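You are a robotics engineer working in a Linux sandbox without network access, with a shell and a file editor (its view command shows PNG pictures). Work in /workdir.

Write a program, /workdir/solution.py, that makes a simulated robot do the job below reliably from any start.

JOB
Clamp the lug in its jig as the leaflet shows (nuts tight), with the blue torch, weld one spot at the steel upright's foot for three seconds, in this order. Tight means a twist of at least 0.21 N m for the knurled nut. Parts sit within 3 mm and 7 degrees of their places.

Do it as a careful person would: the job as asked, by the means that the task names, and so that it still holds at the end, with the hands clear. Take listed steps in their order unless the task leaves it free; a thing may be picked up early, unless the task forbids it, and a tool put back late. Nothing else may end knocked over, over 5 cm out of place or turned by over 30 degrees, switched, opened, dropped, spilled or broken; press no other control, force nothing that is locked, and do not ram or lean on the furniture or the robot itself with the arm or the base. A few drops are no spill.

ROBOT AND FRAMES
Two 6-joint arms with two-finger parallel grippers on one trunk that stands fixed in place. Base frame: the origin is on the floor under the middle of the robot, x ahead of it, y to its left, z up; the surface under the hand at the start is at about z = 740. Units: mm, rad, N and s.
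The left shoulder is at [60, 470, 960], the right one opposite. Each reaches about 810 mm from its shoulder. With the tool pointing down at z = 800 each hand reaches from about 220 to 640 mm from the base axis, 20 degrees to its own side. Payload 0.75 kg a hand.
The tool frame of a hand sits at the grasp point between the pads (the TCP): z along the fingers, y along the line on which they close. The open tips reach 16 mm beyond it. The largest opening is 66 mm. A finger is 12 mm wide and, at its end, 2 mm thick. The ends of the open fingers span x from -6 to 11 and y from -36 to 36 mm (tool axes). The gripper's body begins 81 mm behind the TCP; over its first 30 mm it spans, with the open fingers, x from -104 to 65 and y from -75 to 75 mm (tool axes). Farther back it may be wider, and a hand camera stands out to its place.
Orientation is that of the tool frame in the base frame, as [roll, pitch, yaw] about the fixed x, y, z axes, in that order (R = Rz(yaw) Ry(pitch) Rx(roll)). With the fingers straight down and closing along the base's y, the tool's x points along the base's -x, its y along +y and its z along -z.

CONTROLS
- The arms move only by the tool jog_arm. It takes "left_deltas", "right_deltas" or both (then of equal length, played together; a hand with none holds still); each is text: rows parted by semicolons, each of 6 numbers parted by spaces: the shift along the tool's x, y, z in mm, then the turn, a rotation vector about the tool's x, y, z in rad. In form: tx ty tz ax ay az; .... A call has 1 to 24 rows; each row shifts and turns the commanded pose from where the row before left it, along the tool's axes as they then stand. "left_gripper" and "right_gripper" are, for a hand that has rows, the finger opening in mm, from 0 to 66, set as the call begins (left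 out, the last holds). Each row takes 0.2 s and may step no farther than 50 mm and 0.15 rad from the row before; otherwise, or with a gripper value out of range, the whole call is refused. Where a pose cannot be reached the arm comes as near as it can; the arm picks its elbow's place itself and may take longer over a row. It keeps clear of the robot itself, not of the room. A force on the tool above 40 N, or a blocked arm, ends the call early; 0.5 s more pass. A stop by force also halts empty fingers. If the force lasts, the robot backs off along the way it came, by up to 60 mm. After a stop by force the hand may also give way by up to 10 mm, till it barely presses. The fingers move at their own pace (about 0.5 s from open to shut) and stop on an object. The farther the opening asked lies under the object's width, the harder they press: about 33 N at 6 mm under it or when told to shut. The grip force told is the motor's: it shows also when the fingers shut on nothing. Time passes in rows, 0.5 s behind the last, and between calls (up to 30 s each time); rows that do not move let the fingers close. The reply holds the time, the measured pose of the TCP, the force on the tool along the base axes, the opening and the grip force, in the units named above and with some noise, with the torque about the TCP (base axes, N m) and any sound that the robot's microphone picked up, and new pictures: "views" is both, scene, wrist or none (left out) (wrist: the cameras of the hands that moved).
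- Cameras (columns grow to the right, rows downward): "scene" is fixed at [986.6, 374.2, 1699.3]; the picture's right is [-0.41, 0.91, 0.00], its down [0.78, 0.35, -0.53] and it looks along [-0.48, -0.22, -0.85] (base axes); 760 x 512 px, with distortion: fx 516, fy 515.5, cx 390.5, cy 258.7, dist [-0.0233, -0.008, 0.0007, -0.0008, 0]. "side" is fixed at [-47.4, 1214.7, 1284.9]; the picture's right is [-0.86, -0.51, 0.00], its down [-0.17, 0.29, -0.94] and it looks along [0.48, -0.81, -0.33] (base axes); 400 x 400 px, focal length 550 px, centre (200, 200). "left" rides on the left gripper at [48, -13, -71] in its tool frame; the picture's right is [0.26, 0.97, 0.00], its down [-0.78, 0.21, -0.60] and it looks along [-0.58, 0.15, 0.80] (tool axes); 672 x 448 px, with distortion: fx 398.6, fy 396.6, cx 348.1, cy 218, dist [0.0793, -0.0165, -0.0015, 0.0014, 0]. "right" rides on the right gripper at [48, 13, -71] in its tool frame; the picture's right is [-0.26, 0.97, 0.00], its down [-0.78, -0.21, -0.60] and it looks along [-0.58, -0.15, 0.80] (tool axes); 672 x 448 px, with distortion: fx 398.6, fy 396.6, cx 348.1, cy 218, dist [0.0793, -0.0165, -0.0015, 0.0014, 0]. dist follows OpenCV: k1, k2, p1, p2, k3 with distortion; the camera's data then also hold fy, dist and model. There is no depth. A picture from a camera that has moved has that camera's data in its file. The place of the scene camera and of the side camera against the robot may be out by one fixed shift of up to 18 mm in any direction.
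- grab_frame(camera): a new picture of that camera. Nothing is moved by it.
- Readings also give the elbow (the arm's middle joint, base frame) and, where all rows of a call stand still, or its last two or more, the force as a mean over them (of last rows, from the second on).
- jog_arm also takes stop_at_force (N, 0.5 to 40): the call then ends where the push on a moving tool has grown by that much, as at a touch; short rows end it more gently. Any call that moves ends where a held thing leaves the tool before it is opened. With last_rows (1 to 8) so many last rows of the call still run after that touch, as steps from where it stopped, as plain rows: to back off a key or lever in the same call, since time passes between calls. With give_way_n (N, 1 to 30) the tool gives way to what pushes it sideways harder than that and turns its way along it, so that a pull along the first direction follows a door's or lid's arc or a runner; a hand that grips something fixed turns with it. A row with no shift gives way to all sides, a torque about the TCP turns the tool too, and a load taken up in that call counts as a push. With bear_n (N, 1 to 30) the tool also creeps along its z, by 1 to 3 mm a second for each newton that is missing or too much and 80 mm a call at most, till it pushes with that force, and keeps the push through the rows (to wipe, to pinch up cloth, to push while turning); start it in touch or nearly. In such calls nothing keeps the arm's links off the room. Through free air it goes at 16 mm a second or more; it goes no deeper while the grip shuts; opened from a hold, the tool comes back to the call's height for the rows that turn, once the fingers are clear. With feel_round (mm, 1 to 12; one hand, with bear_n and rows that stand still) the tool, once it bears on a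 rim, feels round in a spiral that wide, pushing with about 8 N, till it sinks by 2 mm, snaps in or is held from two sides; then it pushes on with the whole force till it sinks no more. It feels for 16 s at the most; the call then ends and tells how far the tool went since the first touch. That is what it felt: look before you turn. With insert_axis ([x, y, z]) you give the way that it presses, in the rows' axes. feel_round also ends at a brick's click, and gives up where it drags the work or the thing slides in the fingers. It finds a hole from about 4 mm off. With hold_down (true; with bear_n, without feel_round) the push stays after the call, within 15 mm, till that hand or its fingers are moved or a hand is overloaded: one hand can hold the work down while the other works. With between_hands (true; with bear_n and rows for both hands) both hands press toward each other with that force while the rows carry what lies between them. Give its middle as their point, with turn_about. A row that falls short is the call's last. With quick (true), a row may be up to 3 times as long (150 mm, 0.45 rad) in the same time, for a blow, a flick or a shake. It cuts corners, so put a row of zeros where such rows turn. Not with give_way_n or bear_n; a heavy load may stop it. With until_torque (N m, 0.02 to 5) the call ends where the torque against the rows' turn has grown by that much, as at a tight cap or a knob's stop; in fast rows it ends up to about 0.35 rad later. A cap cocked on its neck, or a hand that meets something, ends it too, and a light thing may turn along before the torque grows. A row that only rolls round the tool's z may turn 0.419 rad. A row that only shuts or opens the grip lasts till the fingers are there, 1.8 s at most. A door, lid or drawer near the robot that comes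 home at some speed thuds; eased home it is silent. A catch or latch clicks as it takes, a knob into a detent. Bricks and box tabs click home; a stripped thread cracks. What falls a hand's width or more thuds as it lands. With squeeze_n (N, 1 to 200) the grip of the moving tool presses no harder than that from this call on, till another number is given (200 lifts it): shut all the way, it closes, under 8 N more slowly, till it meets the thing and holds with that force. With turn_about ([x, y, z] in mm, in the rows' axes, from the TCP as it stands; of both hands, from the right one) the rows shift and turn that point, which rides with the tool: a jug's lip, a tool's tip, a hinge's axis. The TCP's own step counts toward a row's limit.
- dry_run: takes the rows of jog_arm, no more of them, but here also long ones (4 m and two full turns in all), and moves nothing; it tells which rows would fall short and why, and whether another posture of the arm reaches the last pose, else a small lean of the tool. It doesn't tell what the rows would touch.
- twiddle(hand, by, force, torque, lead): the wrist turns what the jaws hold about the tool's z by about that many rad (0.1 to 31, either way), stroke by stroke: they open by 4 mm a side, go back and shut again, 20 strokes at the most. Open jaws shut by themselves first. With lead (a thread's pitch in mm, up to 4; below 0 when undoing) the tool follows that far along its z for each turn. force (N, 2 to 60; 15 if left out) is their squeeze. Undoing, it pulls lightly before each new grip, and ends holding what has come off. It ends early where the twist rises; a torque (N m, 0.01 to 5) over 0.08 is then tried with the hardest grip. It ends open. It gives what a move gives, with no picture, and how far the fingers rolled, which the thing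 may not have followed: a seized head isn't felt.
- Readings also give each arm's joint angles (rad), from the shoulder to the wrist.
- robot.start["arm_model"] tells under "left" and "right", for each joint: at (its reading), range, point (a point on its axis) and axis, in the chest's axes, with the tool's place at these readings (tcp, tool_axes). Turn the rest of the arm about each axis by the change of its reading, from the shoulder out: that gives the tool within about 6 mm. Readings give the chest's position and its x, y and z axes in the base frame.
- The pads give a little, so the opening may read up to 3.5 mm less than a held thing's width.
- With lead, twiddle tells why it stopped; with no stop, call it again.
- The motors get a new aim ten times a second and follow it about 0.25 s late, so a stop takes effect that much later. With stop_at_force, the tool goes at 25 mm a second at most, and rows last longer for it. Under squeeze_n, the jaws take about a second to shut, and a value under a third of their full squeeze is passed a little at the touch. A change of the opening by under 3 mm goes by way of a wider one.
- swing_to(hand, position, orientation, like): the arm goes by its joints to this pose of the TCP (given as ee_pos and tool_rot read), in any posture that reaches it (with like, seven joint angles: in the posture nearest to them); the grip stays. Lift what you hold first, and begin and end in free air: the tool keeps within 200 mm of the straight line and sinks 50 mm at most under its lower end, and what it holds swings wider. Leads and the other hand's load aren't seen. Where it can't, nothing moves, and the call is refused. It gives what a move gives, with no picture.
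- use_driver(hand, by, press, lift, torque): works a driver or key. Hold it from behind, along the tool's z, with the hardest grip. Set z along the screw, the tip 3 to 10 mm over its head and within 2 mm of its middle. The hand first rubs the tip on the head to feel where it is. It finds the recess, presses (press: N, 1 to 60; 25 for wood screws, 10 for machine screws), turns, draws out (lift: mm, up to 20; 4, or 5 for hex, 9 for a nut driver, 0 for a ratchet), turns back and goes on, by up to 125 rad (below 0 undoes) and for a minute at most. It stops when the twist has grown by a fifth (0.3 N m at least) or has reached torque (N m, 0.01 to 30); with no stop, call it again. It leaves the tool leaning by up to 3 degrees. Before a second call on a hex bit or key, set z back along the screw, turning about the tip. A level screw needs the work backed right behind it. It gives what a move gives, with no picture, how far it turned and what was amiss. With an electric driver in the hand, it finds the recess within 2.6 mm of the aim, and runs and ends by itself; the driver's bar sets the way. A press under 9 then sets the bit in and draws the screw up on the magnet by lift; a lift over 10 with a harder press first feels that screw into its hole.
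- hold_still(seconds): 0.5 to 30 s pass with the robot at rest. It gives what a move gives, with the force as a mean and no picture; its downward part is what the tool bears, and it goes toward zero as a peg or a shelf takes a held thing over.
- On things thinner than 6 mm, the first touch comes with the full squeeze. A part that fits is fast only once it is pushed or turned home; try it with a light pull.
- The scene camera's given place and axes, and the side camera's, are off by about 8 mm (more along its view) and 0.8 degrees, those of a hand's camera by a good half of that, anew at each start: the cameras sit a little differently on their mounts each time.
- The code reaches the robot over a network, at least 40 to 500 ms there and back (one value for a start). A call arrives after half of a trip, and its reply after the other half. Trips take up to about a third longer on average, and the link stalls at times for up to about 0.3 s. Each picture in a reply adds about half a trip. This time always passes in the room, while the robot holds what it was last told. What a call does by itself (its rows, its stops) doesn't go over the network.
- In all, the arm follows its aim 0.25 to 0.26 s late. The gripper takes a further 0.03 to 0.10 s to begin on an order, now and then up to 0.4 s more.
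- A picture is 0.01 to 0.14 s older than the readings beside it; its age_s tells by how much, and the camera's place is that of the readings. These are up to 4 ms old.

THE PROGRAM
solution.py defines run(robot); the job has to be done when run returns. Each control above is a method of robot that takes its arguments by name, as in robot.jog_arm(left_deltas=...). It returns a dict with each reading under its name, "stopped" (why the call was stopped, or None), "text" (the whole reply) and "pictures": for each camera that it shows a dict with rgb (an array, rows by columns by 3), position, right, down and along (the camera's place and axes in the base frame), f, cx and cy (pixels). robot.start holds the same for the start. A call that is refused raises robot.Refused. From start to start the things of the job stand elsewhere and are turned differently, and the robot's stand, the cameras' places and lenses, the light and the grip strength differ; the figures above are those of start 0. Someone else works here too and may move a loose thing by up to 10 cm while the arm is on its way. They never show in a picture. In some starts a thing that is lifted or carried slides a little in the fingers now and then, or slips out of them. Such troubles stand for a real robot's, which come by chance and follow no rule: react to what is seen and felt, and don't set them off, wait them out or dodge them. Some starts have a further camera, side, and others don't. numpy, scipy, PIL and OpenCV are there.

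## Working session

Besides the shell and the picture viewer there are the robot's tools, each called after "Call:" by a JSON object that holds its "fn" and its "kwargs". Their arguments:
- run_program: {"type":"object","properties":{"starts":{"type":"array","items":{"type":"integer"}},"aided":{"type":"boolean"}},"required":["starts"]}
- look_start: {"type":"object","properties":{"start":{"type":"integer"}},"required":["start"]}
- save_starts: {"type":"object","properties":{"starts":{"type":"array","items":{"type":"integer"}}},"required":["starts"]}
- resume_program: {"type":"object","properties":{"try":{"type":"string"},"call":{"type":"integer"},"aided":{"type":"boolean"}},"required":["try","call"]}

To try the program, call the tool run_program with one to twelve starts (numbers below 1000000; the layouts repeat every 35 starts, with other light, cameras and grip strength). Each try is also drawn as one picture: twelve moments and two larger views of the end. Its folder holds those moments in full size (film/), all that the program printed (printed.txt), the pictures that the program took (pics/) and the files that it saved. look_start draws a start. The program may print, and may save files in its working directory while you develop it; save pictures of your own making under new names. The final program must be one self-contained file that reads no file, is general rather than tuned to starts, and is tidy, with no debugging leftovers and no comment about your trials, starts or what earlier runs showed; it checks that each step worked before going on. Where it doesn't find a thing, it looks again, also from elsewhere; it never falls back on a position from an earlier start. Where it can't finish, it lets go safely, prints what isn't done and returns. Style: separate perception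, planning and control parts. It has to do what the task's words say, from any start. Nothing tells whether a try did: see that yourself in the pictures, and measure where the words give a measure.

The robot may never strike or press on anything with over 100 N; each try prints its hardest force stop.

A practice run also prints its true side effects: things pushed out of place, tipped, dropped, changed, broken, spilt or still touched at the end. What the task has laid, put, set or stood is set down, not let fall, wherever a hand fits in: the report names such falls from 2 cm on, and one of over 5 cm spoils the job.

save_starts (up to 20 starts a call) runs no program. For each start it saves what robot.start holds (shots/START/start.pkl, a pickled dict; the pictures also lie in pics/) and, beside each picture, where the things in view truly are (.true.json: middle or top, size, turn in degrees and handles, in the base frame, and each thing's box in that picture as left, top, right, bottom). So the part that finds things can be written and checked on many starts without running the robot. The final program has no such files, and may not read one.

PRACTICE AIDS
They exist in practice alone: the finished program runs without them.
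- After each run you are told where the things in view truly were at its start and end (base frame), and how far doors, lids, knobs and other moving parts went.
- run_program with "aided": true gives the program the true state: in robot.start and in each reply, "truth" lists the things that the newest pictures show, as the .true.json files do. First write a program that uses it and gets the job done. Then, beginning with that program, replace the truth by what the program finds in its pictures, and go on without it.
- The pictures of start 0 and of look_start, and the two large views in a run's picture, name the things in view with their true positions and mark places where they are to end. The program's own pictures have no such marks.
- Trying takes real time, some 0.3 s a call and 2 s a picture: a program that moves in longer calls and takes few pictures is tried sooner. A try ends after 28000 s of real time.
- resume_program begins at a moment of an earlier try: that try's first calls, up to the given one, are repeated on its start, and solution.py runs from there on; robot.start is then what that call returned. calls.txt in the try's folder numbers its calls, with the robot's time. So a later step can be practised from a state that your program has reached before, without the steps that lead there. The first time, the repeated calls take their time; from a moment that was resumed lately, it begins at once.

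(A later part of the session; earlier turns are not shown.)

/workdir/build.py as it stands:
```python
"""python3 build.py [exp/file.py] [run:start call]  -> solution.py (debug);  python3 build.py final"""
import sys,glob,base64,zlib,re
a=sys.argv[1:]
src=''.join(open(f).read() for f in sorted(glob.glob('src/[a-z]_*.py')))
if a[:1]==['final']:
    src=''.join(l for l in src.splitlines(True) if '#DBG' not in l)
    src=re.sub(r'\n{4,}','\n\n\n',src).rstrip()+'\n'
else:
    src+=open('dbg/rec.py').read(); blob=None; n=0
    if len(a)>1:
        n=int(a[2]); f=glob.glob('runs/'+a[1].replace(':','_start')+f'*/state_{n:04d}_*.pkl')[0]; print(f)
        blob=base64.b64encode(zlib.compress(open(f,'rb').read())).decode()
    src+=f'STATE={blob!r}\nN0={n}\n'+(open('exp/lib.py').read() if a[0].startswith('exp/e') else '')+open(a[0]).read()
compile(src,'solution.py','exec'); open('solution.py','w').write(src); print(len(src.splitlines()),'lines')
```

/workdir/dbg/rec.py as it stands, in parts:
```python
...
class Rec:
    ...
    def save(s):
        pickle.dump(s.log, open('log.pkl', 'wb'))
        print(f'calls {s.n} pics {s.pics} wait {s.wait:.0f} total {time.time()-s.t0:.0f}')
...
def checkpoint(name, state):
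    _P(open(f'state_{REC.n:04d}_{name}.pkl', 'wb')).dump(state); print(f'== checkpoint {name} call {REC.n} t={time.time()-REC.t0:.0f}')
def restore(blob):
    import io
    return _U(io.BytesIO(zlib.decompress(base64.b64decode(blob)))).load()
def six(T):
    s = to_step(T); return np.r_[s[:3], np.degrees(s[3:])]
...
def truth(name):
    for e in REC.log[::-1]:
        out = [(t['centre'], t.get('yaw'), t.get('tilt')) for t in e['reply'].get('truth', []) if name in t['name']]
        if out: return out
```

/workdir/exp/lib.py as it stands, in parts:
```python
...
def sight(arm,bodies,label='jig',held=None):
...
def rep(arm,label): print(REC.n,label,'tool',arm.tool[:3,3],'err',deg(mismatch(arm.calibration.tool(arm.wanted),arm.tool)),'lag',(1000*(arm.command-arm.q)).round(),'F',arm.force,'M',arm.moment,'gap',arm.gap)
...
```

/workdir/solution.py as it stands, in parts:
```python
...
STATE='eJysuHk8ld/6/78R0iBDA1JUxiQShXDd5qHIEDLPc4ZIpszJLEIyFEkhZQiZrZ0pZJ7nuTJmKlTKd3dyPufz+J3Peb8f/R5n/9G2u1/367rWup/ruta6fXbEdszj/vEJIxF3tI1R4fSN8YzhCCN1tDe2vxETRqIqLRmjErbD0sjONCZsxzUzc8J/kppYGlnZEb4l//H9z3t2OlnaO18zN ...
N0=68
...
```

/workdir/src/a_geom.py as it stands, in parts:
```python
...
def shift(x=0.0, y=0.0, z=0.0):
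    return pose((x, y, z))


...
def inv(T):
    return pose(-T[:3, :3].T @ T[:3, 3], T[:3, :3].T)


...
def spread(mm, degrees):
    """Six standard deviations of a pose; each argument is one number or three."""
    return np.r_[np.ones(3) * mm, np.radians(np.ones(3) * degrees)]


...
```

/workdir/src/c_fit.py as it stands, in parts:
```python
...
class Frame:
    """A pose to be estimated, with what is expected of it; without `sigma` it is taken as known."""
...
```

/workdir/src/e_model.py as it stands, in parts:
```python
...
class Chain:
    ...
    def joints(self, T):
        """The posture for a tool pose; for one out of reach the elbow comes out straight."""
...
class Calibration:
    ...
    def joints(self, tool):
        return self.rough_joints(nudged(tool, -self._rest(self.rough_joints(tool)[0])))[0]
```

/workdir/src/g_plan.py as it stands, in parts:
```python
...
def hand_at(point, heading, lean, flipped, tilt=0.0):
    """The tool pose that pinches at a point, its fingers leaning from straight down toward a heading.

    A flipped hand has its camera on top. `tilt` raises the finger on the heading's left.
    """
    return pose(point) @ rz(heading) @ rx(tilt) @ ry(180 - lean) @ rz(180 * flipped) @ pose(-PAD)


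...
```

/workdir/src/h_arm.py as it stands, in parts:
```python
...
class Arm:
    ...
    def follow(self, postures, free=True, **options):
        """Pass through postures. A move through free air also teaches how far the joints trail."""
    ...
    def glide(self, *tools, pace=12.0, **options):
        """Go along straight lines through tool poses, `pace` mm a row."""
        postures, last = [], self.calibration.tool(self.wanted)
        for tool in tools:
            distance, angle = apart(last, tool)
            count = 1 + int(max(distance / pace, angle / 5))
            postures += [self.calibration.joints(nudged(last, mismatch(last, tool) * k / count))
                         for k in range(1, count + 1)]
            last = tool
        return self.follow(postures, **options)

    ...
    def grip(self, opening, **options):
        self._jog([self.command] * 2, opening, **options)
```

```bash
cd /workdir; cat runs/007*/printed.txt | cut -c1-175 | head -95
```

```text
72 left clamp at [424.41 191.98 739.82  -0.03   0.01 -98.55] moved [-2.59  0.98 -0.18 -0.01  0.02  0.45] sup ['0.95 158']
74 left clamp at [423.83 191.48 738.97  -0.12   0.12 -98.57] moved [-0.58 -0.5  -0.85  0.02  0.12 -0.01] sup ['0.94 192']
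76 over tool [426.03 205.47 759.98] err [ 0.   -0.33  0.26 -0.08  0.15  0.06] lag [  6.   4.   0.   7. -11.   3.] F [-4.   0.7  2.6] M [0.03 0.08 0.01] gap 36.0
80 down tool [426.5  205.97 756.76] err [ 0.47  0.17  0.04  0.04 -0.    0.02] lag [ 5.  3. 14.  5. -6.  5.] F [ 1.5 -0.7  1.8] M [ 0.    0.07 -0.05] gap 36.0
81 shut tool [426.46 205.78 756.68] err [ 0.43 -0.02 -0.04 -0.05 -0.09  0.2 ] lag [ 5.  4. 11. 10. -3.  1.] F [ 0.1 -0.7  3.9] M [0.05 0.07 0.  ] gap 21.6
33.0
82 up tool [426.05 206.9  776.24] err [ 0.02  1.1  -0.47  0.05 -0.04  0.37] lag [  4. -21.   8.  12.  -0.  -6.] F [ 4.6 -2.  -5.4] M [ 0.01 -0.11 -0.01] gap 21.6
83 up tool [425.43 205.34 853.57] err [-0.6  -0.46 -3.15  0.25  0.04  0.11] lag [ -2. -23.  -1.   9.   4.  -4.] F [ 0.7  0.2 -4.1] M [ 0.   -0.08  0.03] gap 21.6
H [  1.87  -0.    23.02 171.68   0.04  54.07]
86 hover tool [509.25  19.77 827.05] err [ 0.97 -0.22  1.76 -0.16 -0.19 -0.17] lag [ -7.  -3.  14.  11.  -4. -10.] F [ 0.8 -0.4  0.6] M [0.01 0.09 0.  ] gap 21.6
87 left clamp doubt 0.5 0.18 moved [ 0.05 -1.    0.15  0.19 -0.27  0.17] sup 0.90 171 sd [0.24 0.19 0.1  0.14 0.15 0.05] 0.3s
    held [  2.4    0.08  23.4  171.3   -0.26  53.94] sup 0.90 225 world [523.58  19.3  809.23  -0.29  -0.53   0.11]
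[([310.0, 138.0, 746.0], -113.0, 0), ([523.0, 20.0, 815.0], 0.0, 0)]
88 hover tool [508.8   20.95 809.53] err [ 1.17  1.    0.23  0.16 -0.01  0.17] lag [ -9.  -6.  19.  11. -12. -10.] F [-0.4  1.4  1.1] M [ 0.02  0.11 -0.02] gap 21.6
89 left clamp doubt 0.3 0.16 moved [ 0.16 -0.02  0.01  0.22  0.08  0.01] sup 0.86 171 sd [0.2  0.16 0.13 0.14 0.19 0.06] 0.4s
    held [   2.4    -0.02   23.41 -171.58   -0.03  -54.2 ] sup 0.91 220 world [523.06  21.6  791.58   0.96   0.02   0.26]
[([310.0, 138.0, 746.0], -113.0, 0), ([523.0, 22.0, 798.0], 0.0, 1)]
== checkpoint clamphover call 89 t=43
90 z21 tool [508.47  21.51 805.31] err [ 0.89  1.51 -1.47  0.47  0.21  0.03] lag [  1. -10.  22.  14. -16. -18.] F [-2.   1.8 -0.3] M [ 0.03 -0.01 -0.06] gap 21.6
91 z18 tool [507.01  20.05 801.64] err [-0.57  0.05 -2.14  0.13 -0.04 -0.4 ] lag [ -9.  -9.  11.   8.  -3. -12.] F [-0.4  1.2  0.6] M [-0.02  0.06  0.01] gap 21.6
92 z15 tool [507.8   19.15 804.18] err [ 0.22 -0.85  3.39 -0.07 -0.24 -0.22] lag [ -9.  -3.   7.  11. -11. -15.] F [-3.2  5.3  1.4] M [ 0.07  0.06 -0.04] gap 21.6
93 z12 tool [508.1   18.92 802.09] err [ 0.52 -1.08  4.31 -0.14 -0.25 -0.03] lag [ -9.  -3.  11.  12. -15. -14.] F [-0.8  3.   0.8] M [0.05 0.11 0.02] gap 21.6
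94 z9 tool [507.28  18.91 798.15] err [-0.3  -1.09  3.37 -0.14 -0.06 -0.06] lag [ -8.  -3.  19.  15. -14. -15.] F [-0.3  0.3  1. ] M [0.04 0.05 0.05] gap 21.6
95 z6 tool [507.17  20.03 793.27] err [-0.41  0.03  1.49  0.26 -0.04 -0.3 ] lag [  2.  -5.  16.  12. -13. -18.] F [-5.   4.6  1.1] M [ 0.03 -0.01 -0.04] gap 21.6
96 z2 tool [508.32  19.19 790.05] err [ 0.74 -0.81  2.26  0.   -0.04 -0.13] lag [  1.  -8.  14.  16. -15. -20.] F [-5.8  6.5  0.3] M [0.02 0.05 0.  ] gap 21.6
97 z-1 tool [508.12  19.81 787.3 ] err [ 0.54 -0.19  2.52  0.08 -0.16  0.01] lag [  2.  -6.  21.  11. -16. -14.] F [-2.4  2.8  1.4] M [0.04 0.08 0.07] gap 21.6
98 open tool [509.44  20.11 786.99] err [ 1.86  0.11  2.21 -0.24 -0.08 -0.05] lag [ -2.  -6.  19.  15.  -8. -17.] F [-1.   0.3  1.4] M [0.1  0.01 0.07] gap 33.6
101 left clamp_seated at [522.37  19.99 768.06   0.04  -0.04  -0.24] moved [-0.63 -0.01  0.06  0.04 -0.04 -0.24] sup ['0.93 159', '0.89 301', '0.82 341']
[([310.0, 138.0, 746.0], -113.0, 0), ([522.0, 20.0, 774.0], 0.0, 0)]
104 left clamp at [ 308.45  137.75  739.84    0.02   -0.01 -112.65] moved [-1.55 -0.25 -0.16 -0.   -0.02  0.35] sup ['0.93 128']
106 left clamp at [ 308.45  137.59  739.63   -0.07    0.   -112.66] moved [-0.   -0.16 -0.21 -0.03  0.07 -0.01] sup ['0.90 196']
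108 over tool [307.13 132.08 760.4 ] err [ 1.16  0.47  0.02  0.02 -0.02 -0.46] lag [ -1.   3.   5.  -3.  -4. -17.] F [-2.8  3.4  2.6] M [0.08 0.09 0.04] gap 35.6
111 down tool [305.62 132.05 756.56] err [-0.34  0.44 -0.82 -0.12 -0.22 -0.26] lag [-10. -22.  12.  -7.  -1.   0.] F [ 3.2 -5.7 -3.4] M [0.03 0.04 0.07] gap 35.6
112 shut tool [305.54 132.53 757.08] err [-0.42  0.92 -0.3  -0.02 -0.28 -0.26] lag [ -9. -20.  11.  -8.  -2.   1.] F [ 1.5 -2.2 -0.6] M [-0.1  -0.04 -0.02] gap 21.6
32.9
113 up tool [306.   132.95 775.35] err [ 0.04  1.34 -2.03  0.18 -0.04  0.27] lag [ -1. -26.  16.  -4.  -3.   2.] F [ 2.  -4.6 -4.6] M [-0.1  -0.05  0.03] gap 21.6
114 up tool [303.53 131.66 857.11] err [-2.44  0.05 -0.27 -0.24 -0.22  0.06] lag [ -6. -20.  -3.  -3.   2.   9.] F [ 0.7 -0.6 -3.8] M [-0.09 -0.06  0.02] gap 21.6
H [ -4.61  -0.    17.43   0.23 145.03   0.42]
116 hover tool [359.87  19.56 825.58] err [-0.91 -0.54  1.16  0.28  0.4  -0.32] lag [ -8.   3.  17.  13. -12. -24.] F [ 0.2 -0.4  1. ] M [0.01 0.03 0.01] gap 21.6
117 left clamp doubt 0.4 0.15 moved [ 0.26 -0.71  0.05  0.48 -0.04 -0.03] sup 0.92 119 sd [0.28 0.23 0.21 0.14 0.24 0.11] 0.4s
    held [ -4.19  -0.06  17.03   0.01 144.88   0.46] sup 0.90 305 world [365.22  19.3  808.8    0.57  -1.39 179.58]
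[([365.0, 20.0, 815.0], 180.0, 1), ([522.0, 20.0, 774.0], 0.0, 0)]
118 hover tool [361.47  19.91 806.65] err [ 0.84 -0.13 -1.18  0.14  0.1   0.1 ] lag [-10.  -3.  19.   8. -11. -15.] F [ 1.5 -0.4  1.9] M [0.06 0.   0.  ] gap 21.6
119 left clamp doubt 0.2 0.13 moved [ 0.2   0.03 -0.27  0.24 -0.14  0.  ] sup 0.89 176 sd [0.14 0.13 0.11 0.11 0.15 0.09] 0.4s
    held [ -4.21  -0.06  17.11   0.01 144.66   0.45] sup 0.88 302 world [ 366.83   20.18  789.73   -0.19    0.69 -179.8 ]
[([367.0, 21.0, 796.0], -180.0, 0), ([522.0, 20.0, 774.0], 0.0, 0)]
== checkpoint clamphover call 119 t=91
120 z21 tool [360.81  19.5  804.52] err [ 0.27 -0.55 -0.88 -0.23  0.24  0.02] lag [-11.  -3.  17.  10.  -4. -14.] F [0.8 0.8 1.1] M [-0.04  0.05 -0.03] gap 21.6
121 z18 tool [360.56  19.58 803.38] err [ 0.03 -0.46  0.98 -0.14 -0.04 -0.12] lag [-10.   0.  15.   6.  -6. -13.] F [-0.2 -1.5  2.8] M [0.11 0.01 0.01] gap 21.6
122 z15 tool [360.79  19.   803.29] err [ 0.25 -1.04  3.9  -0.28 -0.26 -0.23] lag [-10.   6.  14.   3.  -6. -13.] F [-0.6  2.   4.8] M [0.07 0.03 0.04] gap 21.6
123 z12 tool [361.74  18.2  802.87] err [ 1.21 -1.84  6.48 -0.21 -0.35  0.13] lag [ -9.   6.  14.   9. -18. -18.] F [-2.4  5.5  6.8] M [0.3  0.   0.11] gap 21.6
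124 z9 tool [361.97  18.71 796.46] err [ 1.43 -1.34  3.07 -0.35 -0.29 -0.15] lag [-11.   2.  17.   2.  -5. -12.] F [ 2.7 -0.5  1.7] M [0.09 0.07 0.02] gap 21.6
125 z6 tool [361.91  19.56 793.92] err [ 1.37 -0.48  3.52 -0.4  -0.26 -0.22] lag [-12.   6.  12.   1.  -2. -12.] F [0.3 0.5 2.2] M [ 0.08  0.01 -0.01] gap 21.6
126 z2 tool [361.9   19.05 788.71] err [ 1.36 -0.99  2.32 -0.27 -0.15 -0.02] lag [-12.   1.   8.   6.  -7. -14.] F [0.1 2.6 1.7] M [ 0.09  0.06 -0.01] gap 21.6
127 z-1 tool [362.15  19.04 785.58] err [ 1.61 -1.01  2.18 -0.21 -0.07 -0.13] lag [-13.   0.  19.   8.  -6. -18.] F [0.1 0.8 0.5] M [ 0.06  0.05 -0.02] gap 21.6
128 open tool [361.16  17.25 786.01] err [ 0.62 -2.8   2.62 -0.41 -0.35 -0.39] lag [ -9.   0.  19.   0.  -4. -11.] F [ 0.7 -0.9  2.1] M [0.08 0.03 0.  ] gap 33.6
131 left clamp_seated at [368.13  19.53 768.14  -0.07  -0.02 179.89] moved [ 1.13 -0.47  0.14  0.01 -0.04 -0.11] sup ['0.90 165', '0.87 248', '0.73 201', '0.00 0']
[([368.0, 20.0, 774.0], 180.0, 0), ([522.0, 20.0, 774.0], 0.0, 0)]
== checkpoint clamps call 133 t=109
136 right nut at [ 328.38 -168.93  737.8    -0.04    0.17   51.64] moved [-0.62 -0.93 -2.2  -0.1   0.13  1.64] sup ['0.77 108']
138 right nut at [ 328.52 -168.64  737.84   -0.12    0.43   51.98] moved [ 0.14  0.29  0.04 -0.17  0.2   0.34] sup ['0.71 152']
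140 over tool [ 332.34 -164.79  767.55] err [ 1.84  1.36  1.73  0.31 -0.27  0.28] lag [-5.  9.  8. -6. -2.  4.] F [0.3 0.9 0.7] M [-0.06  0.08  0.02] gap 44.0
145 down tool [ 330.37 -165.8   763.56] err [-0.14  0.35  0.74  0.05 -0.12  0.09] lag [  6. -13.  -5.  -7.  -2.   8.] F [ 0.1 -0.7 -2.1] M [ 0.07 -0.06  0.03] gap 44.0
146 shut tool [ 330.68 -165.41  763.95] err [ 0.18  0.74  1.13  0.14 -0.18  0.09] lag [  6. -12.  -5.  -7.  -1.   8.] F [1.8 1.6 0.1] M [-0.05  0.04  0.06] gap 29.0
33.1
147 up tool [ 330.43 -167.4   781.86] err [-0.07 -1.25 -0.96 -0.05  0.21 -0.22] lag [ -1. -14.  -6. -11.  -0.  10.] F [ 0.4  0.2 -4.5] M [ 0.02 -0.08  0.01] gap 29.0
148 up tool [ 327.96 -167.77  859.49] err [-2.55 -1.62 -3.33 -0.46  0.28  0.06] lag [  6. -12. -13.  -7.   2.   6.] F [ 0.3  0.3 -3.7] M [ 0.09 -0.02  0.03] gap 29.0
H [   3.24    0.     25.74    0.15 -179.89    0.09]
150 hover tool [374.51  23.47 833.78] err [ 1.8   0.78  0.53 -0.16  0.04 -0.28] lag [ -4.  -6.  30.  -4. -19.  -5.] F [-0.3  0.5  0.9] M [-0.07  0.09 -0.03] gap 29.0
151 right nut doubt 1.0 0.24 moved [-0.15  0.81  0.54 -0.41  0.04 -0.04] sup 0.87 203 sd [0.16 0.13 0.13 0.1  0.12 0.05] 0.4s
    held [   3.74   -0.06   24.31   -0.33 -178.88    0.83] sup 0.60 184 world [372.62  20.65 809.44  -0.55   1.55  57.14]
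[([373.0, 20.0, 819.0], 120.0, 0), ([342.0, -290.0, 749.0], -162.0, 0)]
152 hover tool [374.41  23.1  817.21] err [ 1.86  0.21  1.33  0.05 -0.17 -0.07] lag [  8. -30.  18.  -4. -11.   5.] F [ 5.7  8.2 -1.8] M [-0.05  0.1   0.03] gap 29.0
153 right nut doubt 0.3 0.15 moved [ 0.02 -0.18 -0.32 -0.12  0.09 -0.04] sup 0.82 202 sd [0.12 0.1  0.1  0.09 0.11 0.05] 0.4s
    held [   3.48   -0.24   24.44   -0.26 -179.34   -0.17] sup 0.60 185 world [373.3   20.11 792.69  -0.41  -0.79  56.99]
[([373.0, 20.0, 802.0], 120.0, 2), ([342.0, -290.0, 749.0], -162.0, 0)]
== checkpoint nuthover call 153 t=127
154 z9 tool [373.38  23.75 815.07] err [ 0.78  0.97  1.6  -0.2  -0.15 -0.02] lag [ -4. -11.  22.   0. -20.  -5.] F [-3.  -5.1  0.1] M [-0.01 -0.05 -0.04] gap 29.0
155 z7 tool [373.51  23.4  810.42] err [ 0.92  0.62 -1.06  0.09 -0.34  0.03] lag [ -5. -11.  18.   2.  -6.  -5.] F [5.9 9.  4.2] M [-0.17  0.16 -0.07] gap 29.0
156 z5 tool [373.62  23.4  810.42] err [ 1.03  0.62  0.94  0.33 -0.29  0.14] lag [-3. -5. 13. -1. -3. -1.] F [4.7 9.8 5. ] M [-0.22  0.08 -0.14] gap 29.0
157 z3 tool [373.61  23.42 810.45] err [ 1.01  0.64  2.97  0.14 -0.16  0.16] lag [ -3.  -7.  25.  -1. -17.   8.] F [-1.7 -2.4  4.8] M [-0.06 -0.01  0.01] gap 29.0
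158 right nut doubt 0.2 0.12 moved [ 0.1  -0.21 -0.04  0.05  0.11 -0.08] sup 0.77 205 sd [0.11 0.09 0.1  0.1  0.11 0.05] 0.4s
    held [   3.48   -0.24   24.76   -0.46 -178.37    0.12] sup 0.58 183 world [372.33  20.48 785.74  -0.06   0.75  57.31]
[([372.0, 20.0, 795.0], 121.0, 0), ([342.0, -290.0, 749.0], -162.0, 0)]
== checkpoint nuton call 158 t=132
time: 273.2
 {'stopped': 'the arm has no room for the strokes', 'time': 273.2, 'right_ee_pos': [368.1, 21.7, 801.9], 'right_tool_rot': [3.119, -0.032, 1.107], 'right_force': [-3.2, -5.5, 
159 tw tool [369.04  15.72 802.74] err [  -3.59   -6.97   -4.7    -0.84    2.47 -175.1 ] lag [    4.    24.   -63.   -21.    29. -3041.] F [-3.2 -5.5 -0.7] M [ 0.06 -0.09 -0.0
[([372.0, 20.0, 795.0], -17.0, 0), ([342.0, -290.0, 749.0], -162.0, 0)]
time: 302.9
 {'stopped': 'the force on the tool changed by as much as was asked; the commanded pose is now the measured one', 'time': 302.9, 'right_ee_pos': [369.3, 21.8, 794.9], 'right_t
161 tw tool [370.21  15.96 795.93] err [  -2.42   -6.74  -11.52   -2.65    1.5  -175.43] lag [    9.   -13.   -15.   -31.    -4. -3039.] F [0.8 1.8 0.9] M [ 0.08 -0.04  0.  ] 
[([372.0, 20.0, 795.0], -17.0, 0), ([342.0, -290.0, 749.0], -162.0, 0)]
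calls 162 pics 18 wait 157 total 163
```

```bash
cd /workdir; sed -i 's/postures, last = \[\], self.calibration.tool(self.wanted)/postures, last = [], self.tool/' src/h_arm.py
cat > exp/e5.py <<'E'
def run(robot):
    r=Rec(robot,N0)
    try:
        L,R,W=restore(STATE); jig=W['jig'][0]; J=jig.frame.local; ctx=[jig]+W['plate']+W['clamp']; n=W['nut'][0]
        z=45.7
        def arc(a,b,z,**k):
            return R.follow([R.calibration.joints(J@hand_at((-74,0,z+11),h,0,0)) for h in np.r_[a,np.linspace(a,b,21)]],**k)
        def see():
            n.frame=Frame(J@shift(-74,0,z),spread([.3,.3,3],[1,1,.1])); sight(R,ctx+[n],'nut'); print('   nut',six(inv(J)@n.frame.local),truth('nut')[0]); return n.frame.local[2,3]-740
        a,b=120,-20
        arc(57,b,z-2,free=False); rep(R,'turn')
        for i in range(22):
            arc(b,a,z,opening=40); rep(R,'back')
            if i%2==0: z=see()
            if i in(4,10,12): checkpoint('stroke',(L,R,W))
            s=arc(a,b,z-1,opening=0,free=False,squeeze_n=15,until_torque=.3); rep(R,'turn')
            if s: print(r.last['text']); break
        R.grip(44); see()
    except Exception: traceback.print_exc()
    finally: r.save()
E
python3 build.py exp/e5.py 007:17 158
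```

```text
runs/007_start17/state_0158_nuton.pkl
943 lines
```

Call:
{"fn": "resume_program", "kwargs": {"try": "007_start17", "call": 158, "aided": true}}

```text
start 17: the program ran to its end; ended at 498 s after 58 calls; force stops 0; side effects: none; picture: runs/008_start17/film.png
truly, at the start (base frame, mm): slotted plate middle [457.0, 350.0, 764.0], turned -67.0 degrees; steel upright middle [521.0, 442.0, 785.0], turned 23.0 degrees; gusset middle [545.0, 387.0, 771.0], turned -67.0 degrees; strap clamp middle [310.0, 138.0, 746.0], turned -113.0 degrees; gusset middle [568.0, 332.0, 771.0], turned -67.0 degrees; strap clamp middle [427.0, 191.0, 746.0], turned -99.0 degrees; knurled nut middle [329.0, -168.0, 749.0], turned 115.0 degrees; knurled nut middle [342.0, -290.0, 749.0], turned -162.0 degrees; blue torch middle [465.0, -260.0, 796.0], turned -90.0 degrees; blue torch trigger middle [465.0, -260.0, 835.0], slid to -0.0 (shut 0.0, open 5.0); slotted board middle [503.0, 369.0, 750.0], turned -67.0 degrees
truly, at the end (base frame, mm): slotted plate middle [445.0, 20.0, 764.0], turned 0.0 degrees; steel upright middle [521.0, 442.0, 785.0], turned 23.0 degrees; gusset middle [545.0, 387.0, 771.0], turned -67.0 degrees; strap clamp middle [368.0, 20.0, 774.0], turned 180.0 degrees; gusset middle [568.0, 332.0, 771.0], turned -67.0 degrees; strap clamp middle [522.0, 20.0, 774.0], turned 0.0 degrees; knurled nut middle [372.0, 20.0, 789.0], turned 53.0 degrees; knurled nut middle [342.0, -290.0, 749.0], turned -162.0 degrees; blue torch middle [465.0, -260.0, 796.0], turned -90.0 degrees; blue torch trigger middle [465.0, -260.0, 835.0], slid to -0.0 (shut 0.0, open 5.0); slotted board middle [503.0, 369.0, 750.0], turned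 -67.0 degrees
truly, parts that move: blue torch trigger slides from 0 (shut) to 5 (open) mm: -0 at the start, -0 to -0 on the way, -0 at the end
.0, 789.0], 55.0, 0)
202 turn tool [374.12  19.29 804.35] err [ 0.3   0.32  0.84  0.2  -0.01  0.86] lag [ -3. -76. 106.  -4. -49.  18.] F [ 7.6 11.9 -0.5] M [-0.05  0.05  0.18] gap 28.8
203 back tool [369.57  22.87 803.59] err [ 0.07  0.27 -0.92  0.14 -0.25 -0.02] lag [  7. -76. 100.   3. -41.  -8.] F [ 6.  10.9 -2.1] M [-0.06 -0.03 -0.02] gap 39.6
204 turn tool [375.31  18.89 804.13] err [ 1.49 -0.09  0.61 -0.06 -0.16  0.52] lag [ -3. -79. 112.   2. -52.  11.] F [ 2.5  3.2 -3.8] M [ 0.06 -0.04  0.17] gap 28.8
205 back tool [369.82  22.63 803.96] err [ 0.32  0.03 -0.55 -0.22  0.15 -0.1 ] lag [  7. -84. 118.   1. -58.  -8.] F [ 5.3  8.9 -1.3] M [-0.06 -0.02 -0.03] gap 39.6
206 right nut doubt 0.1 0.08 moved [ 0.32  0.02  0.05 -0.06  0.1  -0.11] sup 0.72 186 sd [0.11 0.08 0.1  0.09 0.12 0.07] 0.4s
   nut [-73.43   0.14  39.58  -1.02   1.27   0.  ] ([372.0, 20.0, 789.0], 55.0, 0)
207 turn tool [383.67  15.75 805.62] err [ 9.85 -3.22  2.04  0.45 -0.78 -0.27] lag [ 11. -78. 109.   6. -40.  10.] F [ 3.7  2.8 -6.9] M [ 0.14 -0.23  0.16] gap 27.8
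208 back tool [369.47  22.21 805.16] err [-0.03 -0.38  0.58 -0.06  0.12 -0.01] lag [  8. -81. 110.  -0. -54.  -6.] F [ 2.6  3.5 -2.3] M [ 0.03 -0.06 -0.07] gap 40.0
209 turn tool [376.    18.82 804.77] err [ 2.18 -0.16  1.18  0.13  0.01  0.3 ] lag [  0. -84. 119.  -3. -57.  11.] F [ 6.5 11.3 -1.1] M [-0.11  0.03  0.1 ] gap 28.8
210 back tool [370.3   24.11 807.22] err [ 0.79  1.51  2.64  0.09 -0.13  0.07] lag [  7. -85. 126.   2. -62.  -6.] F [ 3.9  6.3 -0.8] M [-0.05  0.03 -0.06] gap 39.6
211 right nut doubt 0.1 0.07 moved [-0.25 -0.23  0.06 -0.08 -0.11 -0.07] sup 0.76 184 sd [0.13 0.08 0.1  0.09 0.13 0.07] 0.5s
   nut [-73.48   0.16  39.52  -0.88   0.73   0.  ] ([372.0, 20.0, 789.0], 54.0, 0)
212 turn tool [383.38  15.74 806.3 ] err [ 9.56 -3.23  2.78  0.54 -0.82 -0.56] lag [ 11. -77. 109.   6. -42.   5.] F [ 3.2  1.6 -5.2] M [ 0.15 -0.25  0.17] gap 28.0
213 back tool [368.67  23.29 804.87] err [-0.83  0.69  0.35  0.05  0.12 -0.13] lag [  6. -85. 117.  -1. -57.  -9.] F [ 2.2  4.3 -2.8] M [ 0.02 -0.07 -0.04] gap 40.0
214 turn tool [375.32  18.69 804.43] err [ 1.5  -0.29  0.91  0.14 -0.11  0.35] lag [ -2. -83. 115.  -1. -54.   9.] F [ 8.2 10.8 -1.9] M [-0.1  -0.04  0.09] gap 28.8
216 right nut doubt 0.6 0.16 moved [ 0.66  0.36 -0.08 -0.25  0.1  -0.19] sup 0.77 254 sd [0.07 0.06 0.08 0.07 0.05 0.04] 0.5s
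   nut [-73.6    0.4   39.6   -0.38   2.32   0.  ] ([372.0, 20.0, 789.0], 53.0, 0)
calls 216 pics 13 wait 250 total 257
```

```bash
cd /workdir; cat runs/008*/printed.txt | grep -v doubt| cut -c1-175 | head -70
```

```text
159 turn tool [375.    19.02 810.21] err [ 1.18  0.04  1.51  0.01 -0.17  0.19] lag [ -3. -34.  23.  -2. -15.   8.] F [-2.4 -1.  -7.9] M [ 0.21 -0.16  0.12] gap 28.8
160 back tool [370.91  23.74 812.91] err [ 1.41  1.14  2.21  0.49 -0.38 -0.47] lag [  8. -29.  15.  -1.  -3. -11.] F [ 8.3 10.3 -1.7] M [-0.04  0.03 -0.05] gap 39.8
   nut [-73.59   0.21  45.67  -0.87   1.05  -0.  ] ([372.0, 20.0, 795.0], 45.0, 0)
162 turn tool [374.8   19.43 811.59] err [ 0.98  0.45  1.92 -0.38  0.21  0.16] lag [ -3. -43.  48.  -2. -35.   6.] F [4.8 8.1 2.1] M [-0.22  0.24  0.09] gap 28.8
163 back tool [371.05  24.82 809.83] err [ 1.55  2.22 -0.84  0.09 -0.32 -0.02] lag [  6. -43.  38.   2. -14.  -8.] F [ 6.4 11.3 -2.5] M [-0.05  0.   -0.08] gap 39.6
164 turn tool [375.5   18.92 811.29] err [ 1.68 -0.05  1.61 -0.18  0.2   0.43] lag [ -1. -48.  46.  -2. -29.  12.] F [ 2.9  5.9 -3. ] M [ 0.09 -0.1   0.12] gap 29.2
165 back tool [372.13  24.35 813.16] err [ 2.62  1.76  2.49  0.14 -0.16 -0.11] lag [  9. -50.  52.  -2. -26.  -7.] F [ 8.2 11.  -0.8] M [-0.01  0.07 -0.08] gap 40.2
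   nut [-73.57   0.26  44.4   -1.04   0.79   0.  ] ([372.0, 20.0, 794.0], 125.0, 0)
167 turn tool [375.92  18.82 813.15] err [ 2.11 -0.15  4.75 -0.14 -0.    0.16] lag [ -0. -50.  54.  -1. -36.   7.] F [5.7 8.  0.1] M [-0.27  0.16  0.09] gap 28.8
168 back tool [371.8   25.26 814.31] err [ 2.3   2.66  4.91  0.45 -0.01 -0.1 ] lag [ 10. -54.  63.  -5. -32.  -5.] F [ 6.7 11.5 -2.1] M [-0.06  0.03 -0.08] gap 39.6
169 turn tool [377.32  18.4  813.22] err [ 3.5  -0.57  4.81 -0.2  -0.22  0.45] lag [  2. -56.  65.   1. -41.  12.] F [ 1.   1.6 -3.7] M [ 0.09 -0.13  0.16] gap 29.0
170 back tool [371.82  25.1  814.13] err [ 2.32  2.5   4.73  0.46 -0.47  0.12] lag [  9. -53.  60.   1. -26.  -5.] F [ 7.2 11.3 -1.5] M [-0.04  0.04 -0.04] gap 40.0
   nut [-73.61   0.07  43.65  -1.17   0.7    0.  ] ([372.0, 20.0, 793.0], -148.0, 0)
== checkpoint stroke call 171 t=56
172 turn tool [378.89  17.57 813.5 ] err [ 5.07 -1.4   5.85 -0.05 -0.28 -0.06] lag [  5. -53.  67.   1. -40.   7.] F [-0.2 -1.3 -2.3] M [-0.01 -0.07  0.1 ] gap 28.4
173 back tool [371.1   25.78 812.17] err [ 1.59  3.18  3.52  0.43 -0.2   0.16] lag [  9. -61.  74.  -2. -33.  -3.] F [ 6.6 11.5 -2.3] M [-0.05  0.03 -0.08] gap 39.6
174 turn tool [376.52  18.54 811.88] err [ 2.7  -0.43  4.23 -0.01 -0.36  0.37] lag [  1. -56.  65.   2. -34.  11.] F [ 4.8  7.  -0.4] M [-0.04  0.02  0.14] gap 29.2
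175 back tool [371.38  25.29 812.3 ] err [ 1.88  2.7   3.65  0.33 -0.05 -0.18] lag [ 10. -68.  86.  -4. -42.  -7.] F [ 7.2 10.5 -1.1] M [-0.04  0.05 -0.09] gap 40.0
   nut [-73.61   0.14  42.53  -1.33   0.64  -0.  ] ([372.0, 20.0, 792.0], -58.0, 0)
177 turn tool [377.02  18.52 811.57] err [ 3.2  -0.45  5.04 -0.05 -0.46  0.43] lag [  1. -62.  76.   3. -41.  11.] F [ 4.2  6.7 -1.2] M [ 0.08 -0.03  0.17] gap 29.2
178 back tool [370.97  25.58 812.35] err [ 1.47  2.98  4.83  0.29 -0.23 -0.08] lag [  9. -72.  94.  -1. -47.  -8.] F [ 7.8 11.  -2.6] M [-0.02  0.07 -0.08] gap 40.2
179 turn tool [376.92  18.32 811.86] err [ 3.1  -0.66  5.33  0.05 -0.5   0.26] lag [  1. -63.  79.   3. -41.   8.] F [4.4 7.4 0.2] M [-0.16  0.07  0.11] gap 28.6
180 back tool [370.68  25.56 813.13] err [ 1.18  2.96  5.6   0.37 -0.38 -0.09] lag [  8. -71.  95.   0. -46. -10.] F [ 4.3  5.3 -1.9] M [ 0.12  0.01 -0.05] gap 39.6
   nut [-73.7    0.2   41.83  -0.76   0.72   0.  ] ([372.0, 20.0, 791.0], 25.0, 0)
182 turn tool [377.4   18.12 812.49] err [ 3.58 -0.85  6.65  0.17 -0.36  0.15] lag [  2. -63.  87.   1. -48.   7.] F [ 5.5  8.2 -0.1] M [-0.17  0.16  0.07] gap 29.2
183 back tool [370.87  24.85 810.97] err [ 1.36  2.25  4.14  0.55 -0.46  0.04] lag [  8. -67.  86.   0. -36.  -8.] F [ 6.8 11.5 -0.8] M [-0.05 -0.02 -0.02] gap 40.2
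184 turn tool [375.71  18.51 809.31] err [ 1.89 -0.46  3.47 -0.1  -0.27  0.42] lag [ -1. -66.  90.   2. -47.   9.] F [ 1.8  3.5 -0.8] M [-0.01  0.    0.13] gap 29.4
185 back tool [370.84  24.17 809.21] err [ 1.33  1.57  2.37  0.18 -0.28  0.05] lag [  8. -71.  96.   2. -44.  -7.] F [ 6.8  8.9 -1.6] M [ 0.05  0.02 -0.05] gap 40.4
   nut [-73.65   0.25  40.61  -1.02   1.12  -0.  ] ([372.0, 20.0, 790.0], 103.0, 0)
== checkpoint stroke call 186 t=118
187 turn tool [375.71  18.95 808.85] err [ 1.89 -0.02  4.24 -0.13 -0.01  0.38] lag [ -1. -73. 106.  -1. -59.   9.] F [4.4 6.5 2.4] M [-0.07  0.08  0.08] gap 28.8
188 back tool [369.42  23.8  806.39] err [-0.08  1.2   0.78 -0.1   0.22  0.16] lag [  7. -79. 107.  -2. -55.  -4.] F [-0.2 -0.9 -2.2] M [ 0.03 -0.08 -0.05] gap 39.6
189 turn tool [375.82  18.53 806.43] err [ 2.   -0.45  1.82 -0.16 -0.12  0.53] lag [ -1. -80. 105.   1. -55.  12.] F [ 2.4  4.4 -4.5] M [ 0.13 -0.14  0.1 ] gap 29.2
190 back tool [371.05  24.57 808.32] err [ 1.54  1.97  2.71  0.25 -0.17 -0.07] lag [  8. -82. 113.  -1. -54.  -7.] F [ 7.5 11.9 -1.6] M [-0.01  0.06 -0.07] gap 40.2
   nut [-73.59   0.14  39.82  -1.17   0.66   0.  ] ([372.0, 20.0, 789.0], -175.0, 0)
== checkpoint stroke call 191 t=140
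192 turn tool [377.2   18.19 809.1 ] err [ 3.38 -0.78  5.27  0.2  -0.36  0.77] lag [  1. -73. 102.   1. -52.  18.] F [-1.9 -4.  -6.7] M [ 0.12 -0.15  0.31] gap 28.8
193 back tool [370.67  25.39 808.08] err [ 1.17  2.8   3.26  0.38 -0.3   0.02] lag [  7. -85. 117.   0. -54.  -8.] F [ 6.3 10.6 -1.6] M [-0.01  0.03 -0.08] gap 39.8
194 turn tool [388.74  13.64 808.35] err [14.92 -5.33  4.53  0.66 -1.17 -0.84] lag [ 19. -75. 103.   9. -35.   7.] F [ 2.9  1.2 -1.1] M [ 0.05 -0.14  0.06] gap 21.2
195 back tool [371.05  24.19 808.87] err [ 1.55  1.59  4.05  0.32 -0.33 -0.21] lag [  7. -82. 115.   2. -54. -11.] F [ 7.2 11.  -1.9] M [-0.03  0.04 -0.07] gap 40.2
   nut [-73.69   0.16  39.41  -1.08   1.26  -0.  ] ([372.0, 20.0, 789.0], 60.0, 0)
197 turn tool [392.89  10.83 810.  ] err [19.07 -8.14  6.58  0.62 -1.46 -1.18] lag [ 26. -69. 103.  14. -37.   6.] F [10.2  9.4 -3.7] M [ 0.11 -0.16  0.02] gap 2.2
198 back tool [369.72  23.11 805.75] err [0.22 0.51 1.34 0.09 0.11 0.29] lag [  8. -84. 114.  -2. -56.  -2.] F [ 4.5  6.5 -3. ] M [-0.03 -0.01 -0.04] gap 40.2
199 turn tool [384.26  15.47 806.62] err [10.44 -3.5   3.21  0.14 -0.78 -0.26] lag [ 12. -84. 122.   8. -54.  10.] F [ 5.8  5.8 -1.4] M [ 0.03 -0.05  0.03] gap 27.6
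200 back tool [370.03  22.65 806.78] err [ 0.53  0.06  2.37  0.18 -0.3   0.11] lag [  7. -76. 103.   2. -47.  -5.] F [ 7.  10.5 -2.5] M [-0.06  0.03 -0.08] gap 40.2
   nut [-73.49   0.15  39.52  -0.97   1.19   0.  ] ([372.0, 20.0, 789.0], 55.0, 0)
202 turn tool [374.12  19.29 804.35] err [ 0.3   0.32  0.84  0.2  -0.01  0.86] lag [ -3. -76. 106.  -4. -49.  18.] F [ 7.6 11.9 -0.5] M [-0.05  0.05  0.18] gap 28.8
203 back tool [369.57  22.87 803.59] err [ 0.07  0.27 -0.92  0.14 -0.25 -0.02] lag [  7. -76. 100.   3. -41.  -8.] F [ 6.  10.9 -2.1] M [-0.06 -0.03 -0.02] gap 39.6
204 turn tool [375.31  18.89 804.13] err [ 1.49 -0.09  0.61 -0.06 -0.16  0.52] lag [ -3. -79. 112.   2. -52.  11.] F [ 2.5  3.2 -3.8] M [ 0.06 -0.04  0.17] gap 28.8
205 back tool [369.82  22.63 803.96] err [ 0.32  0.03 -0.55 -0.22  0.15 -0.1 ] lag [  7. -84. 118.   1. -58.  -8.] F [ 5.3  8.9 -1.3] M [-0.06 -0.02 -0.03] gap 39.6
   nut [-73.43   0.14  39.58  -1.02   1.27   0.  ] ([372.0, 20.0, 789.0], 55.0, 0)
207 turn tool [383.67  15.75 805.62] err [ 9.85 -3.22  2.04  0.45 -0.78 -0.27] lag [ 11. -78. 109.   6. -40.  10.] F [ 3.7  2.8 -6.9] M [ 0.14 -0.23  0.16] gap 27.8
208 back tool [369.47  22.21 805.16] err [-0.03 -0.38  0.58 -0.06  0.12 -0.01] lag [  8. -81. 110.  -0. -54.  -6.] F [ 2.6  3.5 -2.3] M [ 0.03 -0.06 -0.07] gap 40.0
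209 turn tool [376.    18.82 804.77] err [ 2.18 -0.16  1.18  0.13  0.01  0.3 ] lag [  0. -84. 119.  -3. -57.  11.] F [ 6.5 11.3 -1.1] M [-0.11  0.03  0.1 ] gap 28.8
210 back tool [370.3   24.11 807.22] err [ 0.79  1.51  2.64  0.09 -0.13  0.07] lag [  7. -85. 126.   2. -62.  -6.] F [ 3.9  6.3 -0.8] M [-0.05  0.03 -0.06] gap 39.6
   nut [-73.48   0.16  39.52  -0.88   0.73   0.  ] ([372.0, 20.0, 789.0], 54.0, 0)
212 turn tool [383.38  15.74 806.3 ] err [ 9.56 -3.23  2.78  0.54 -0.82 -0.56] lag [ 11. -77. 109.   6. -42.   5.] F [ 3.2  1.6 -5.2] M [ 0.15 -0.25  0.17] gap 28.0
213 back tool [368.67  23.29 804.87] err [-0.83  0.69  0.35  0.05  0.12 -0.13] lag [  6. -85. 117.  -1. -57.  -9.] F [ 2.2  4.3 -2.8] M [ 0.02 -0.07 -0.04] gap 40.0
214 turn tool [375.32  18.69 804.43] err [ 1.5  -0.29  0.91  0.14 -0.11  0.35] lag [ -2. -83. 115.  -1. -54.   9.] F [ 8.2 10.8 -1.9] M [-0.1  -0.04  0.09] gap 28.8
   nut [-73.6    0.4   39.6   -0.38   2.32   0.  ] ([372.0, 20.0, 789.0], 53.0, 0)
calls 216 pics 13 wait 250 total 257
```

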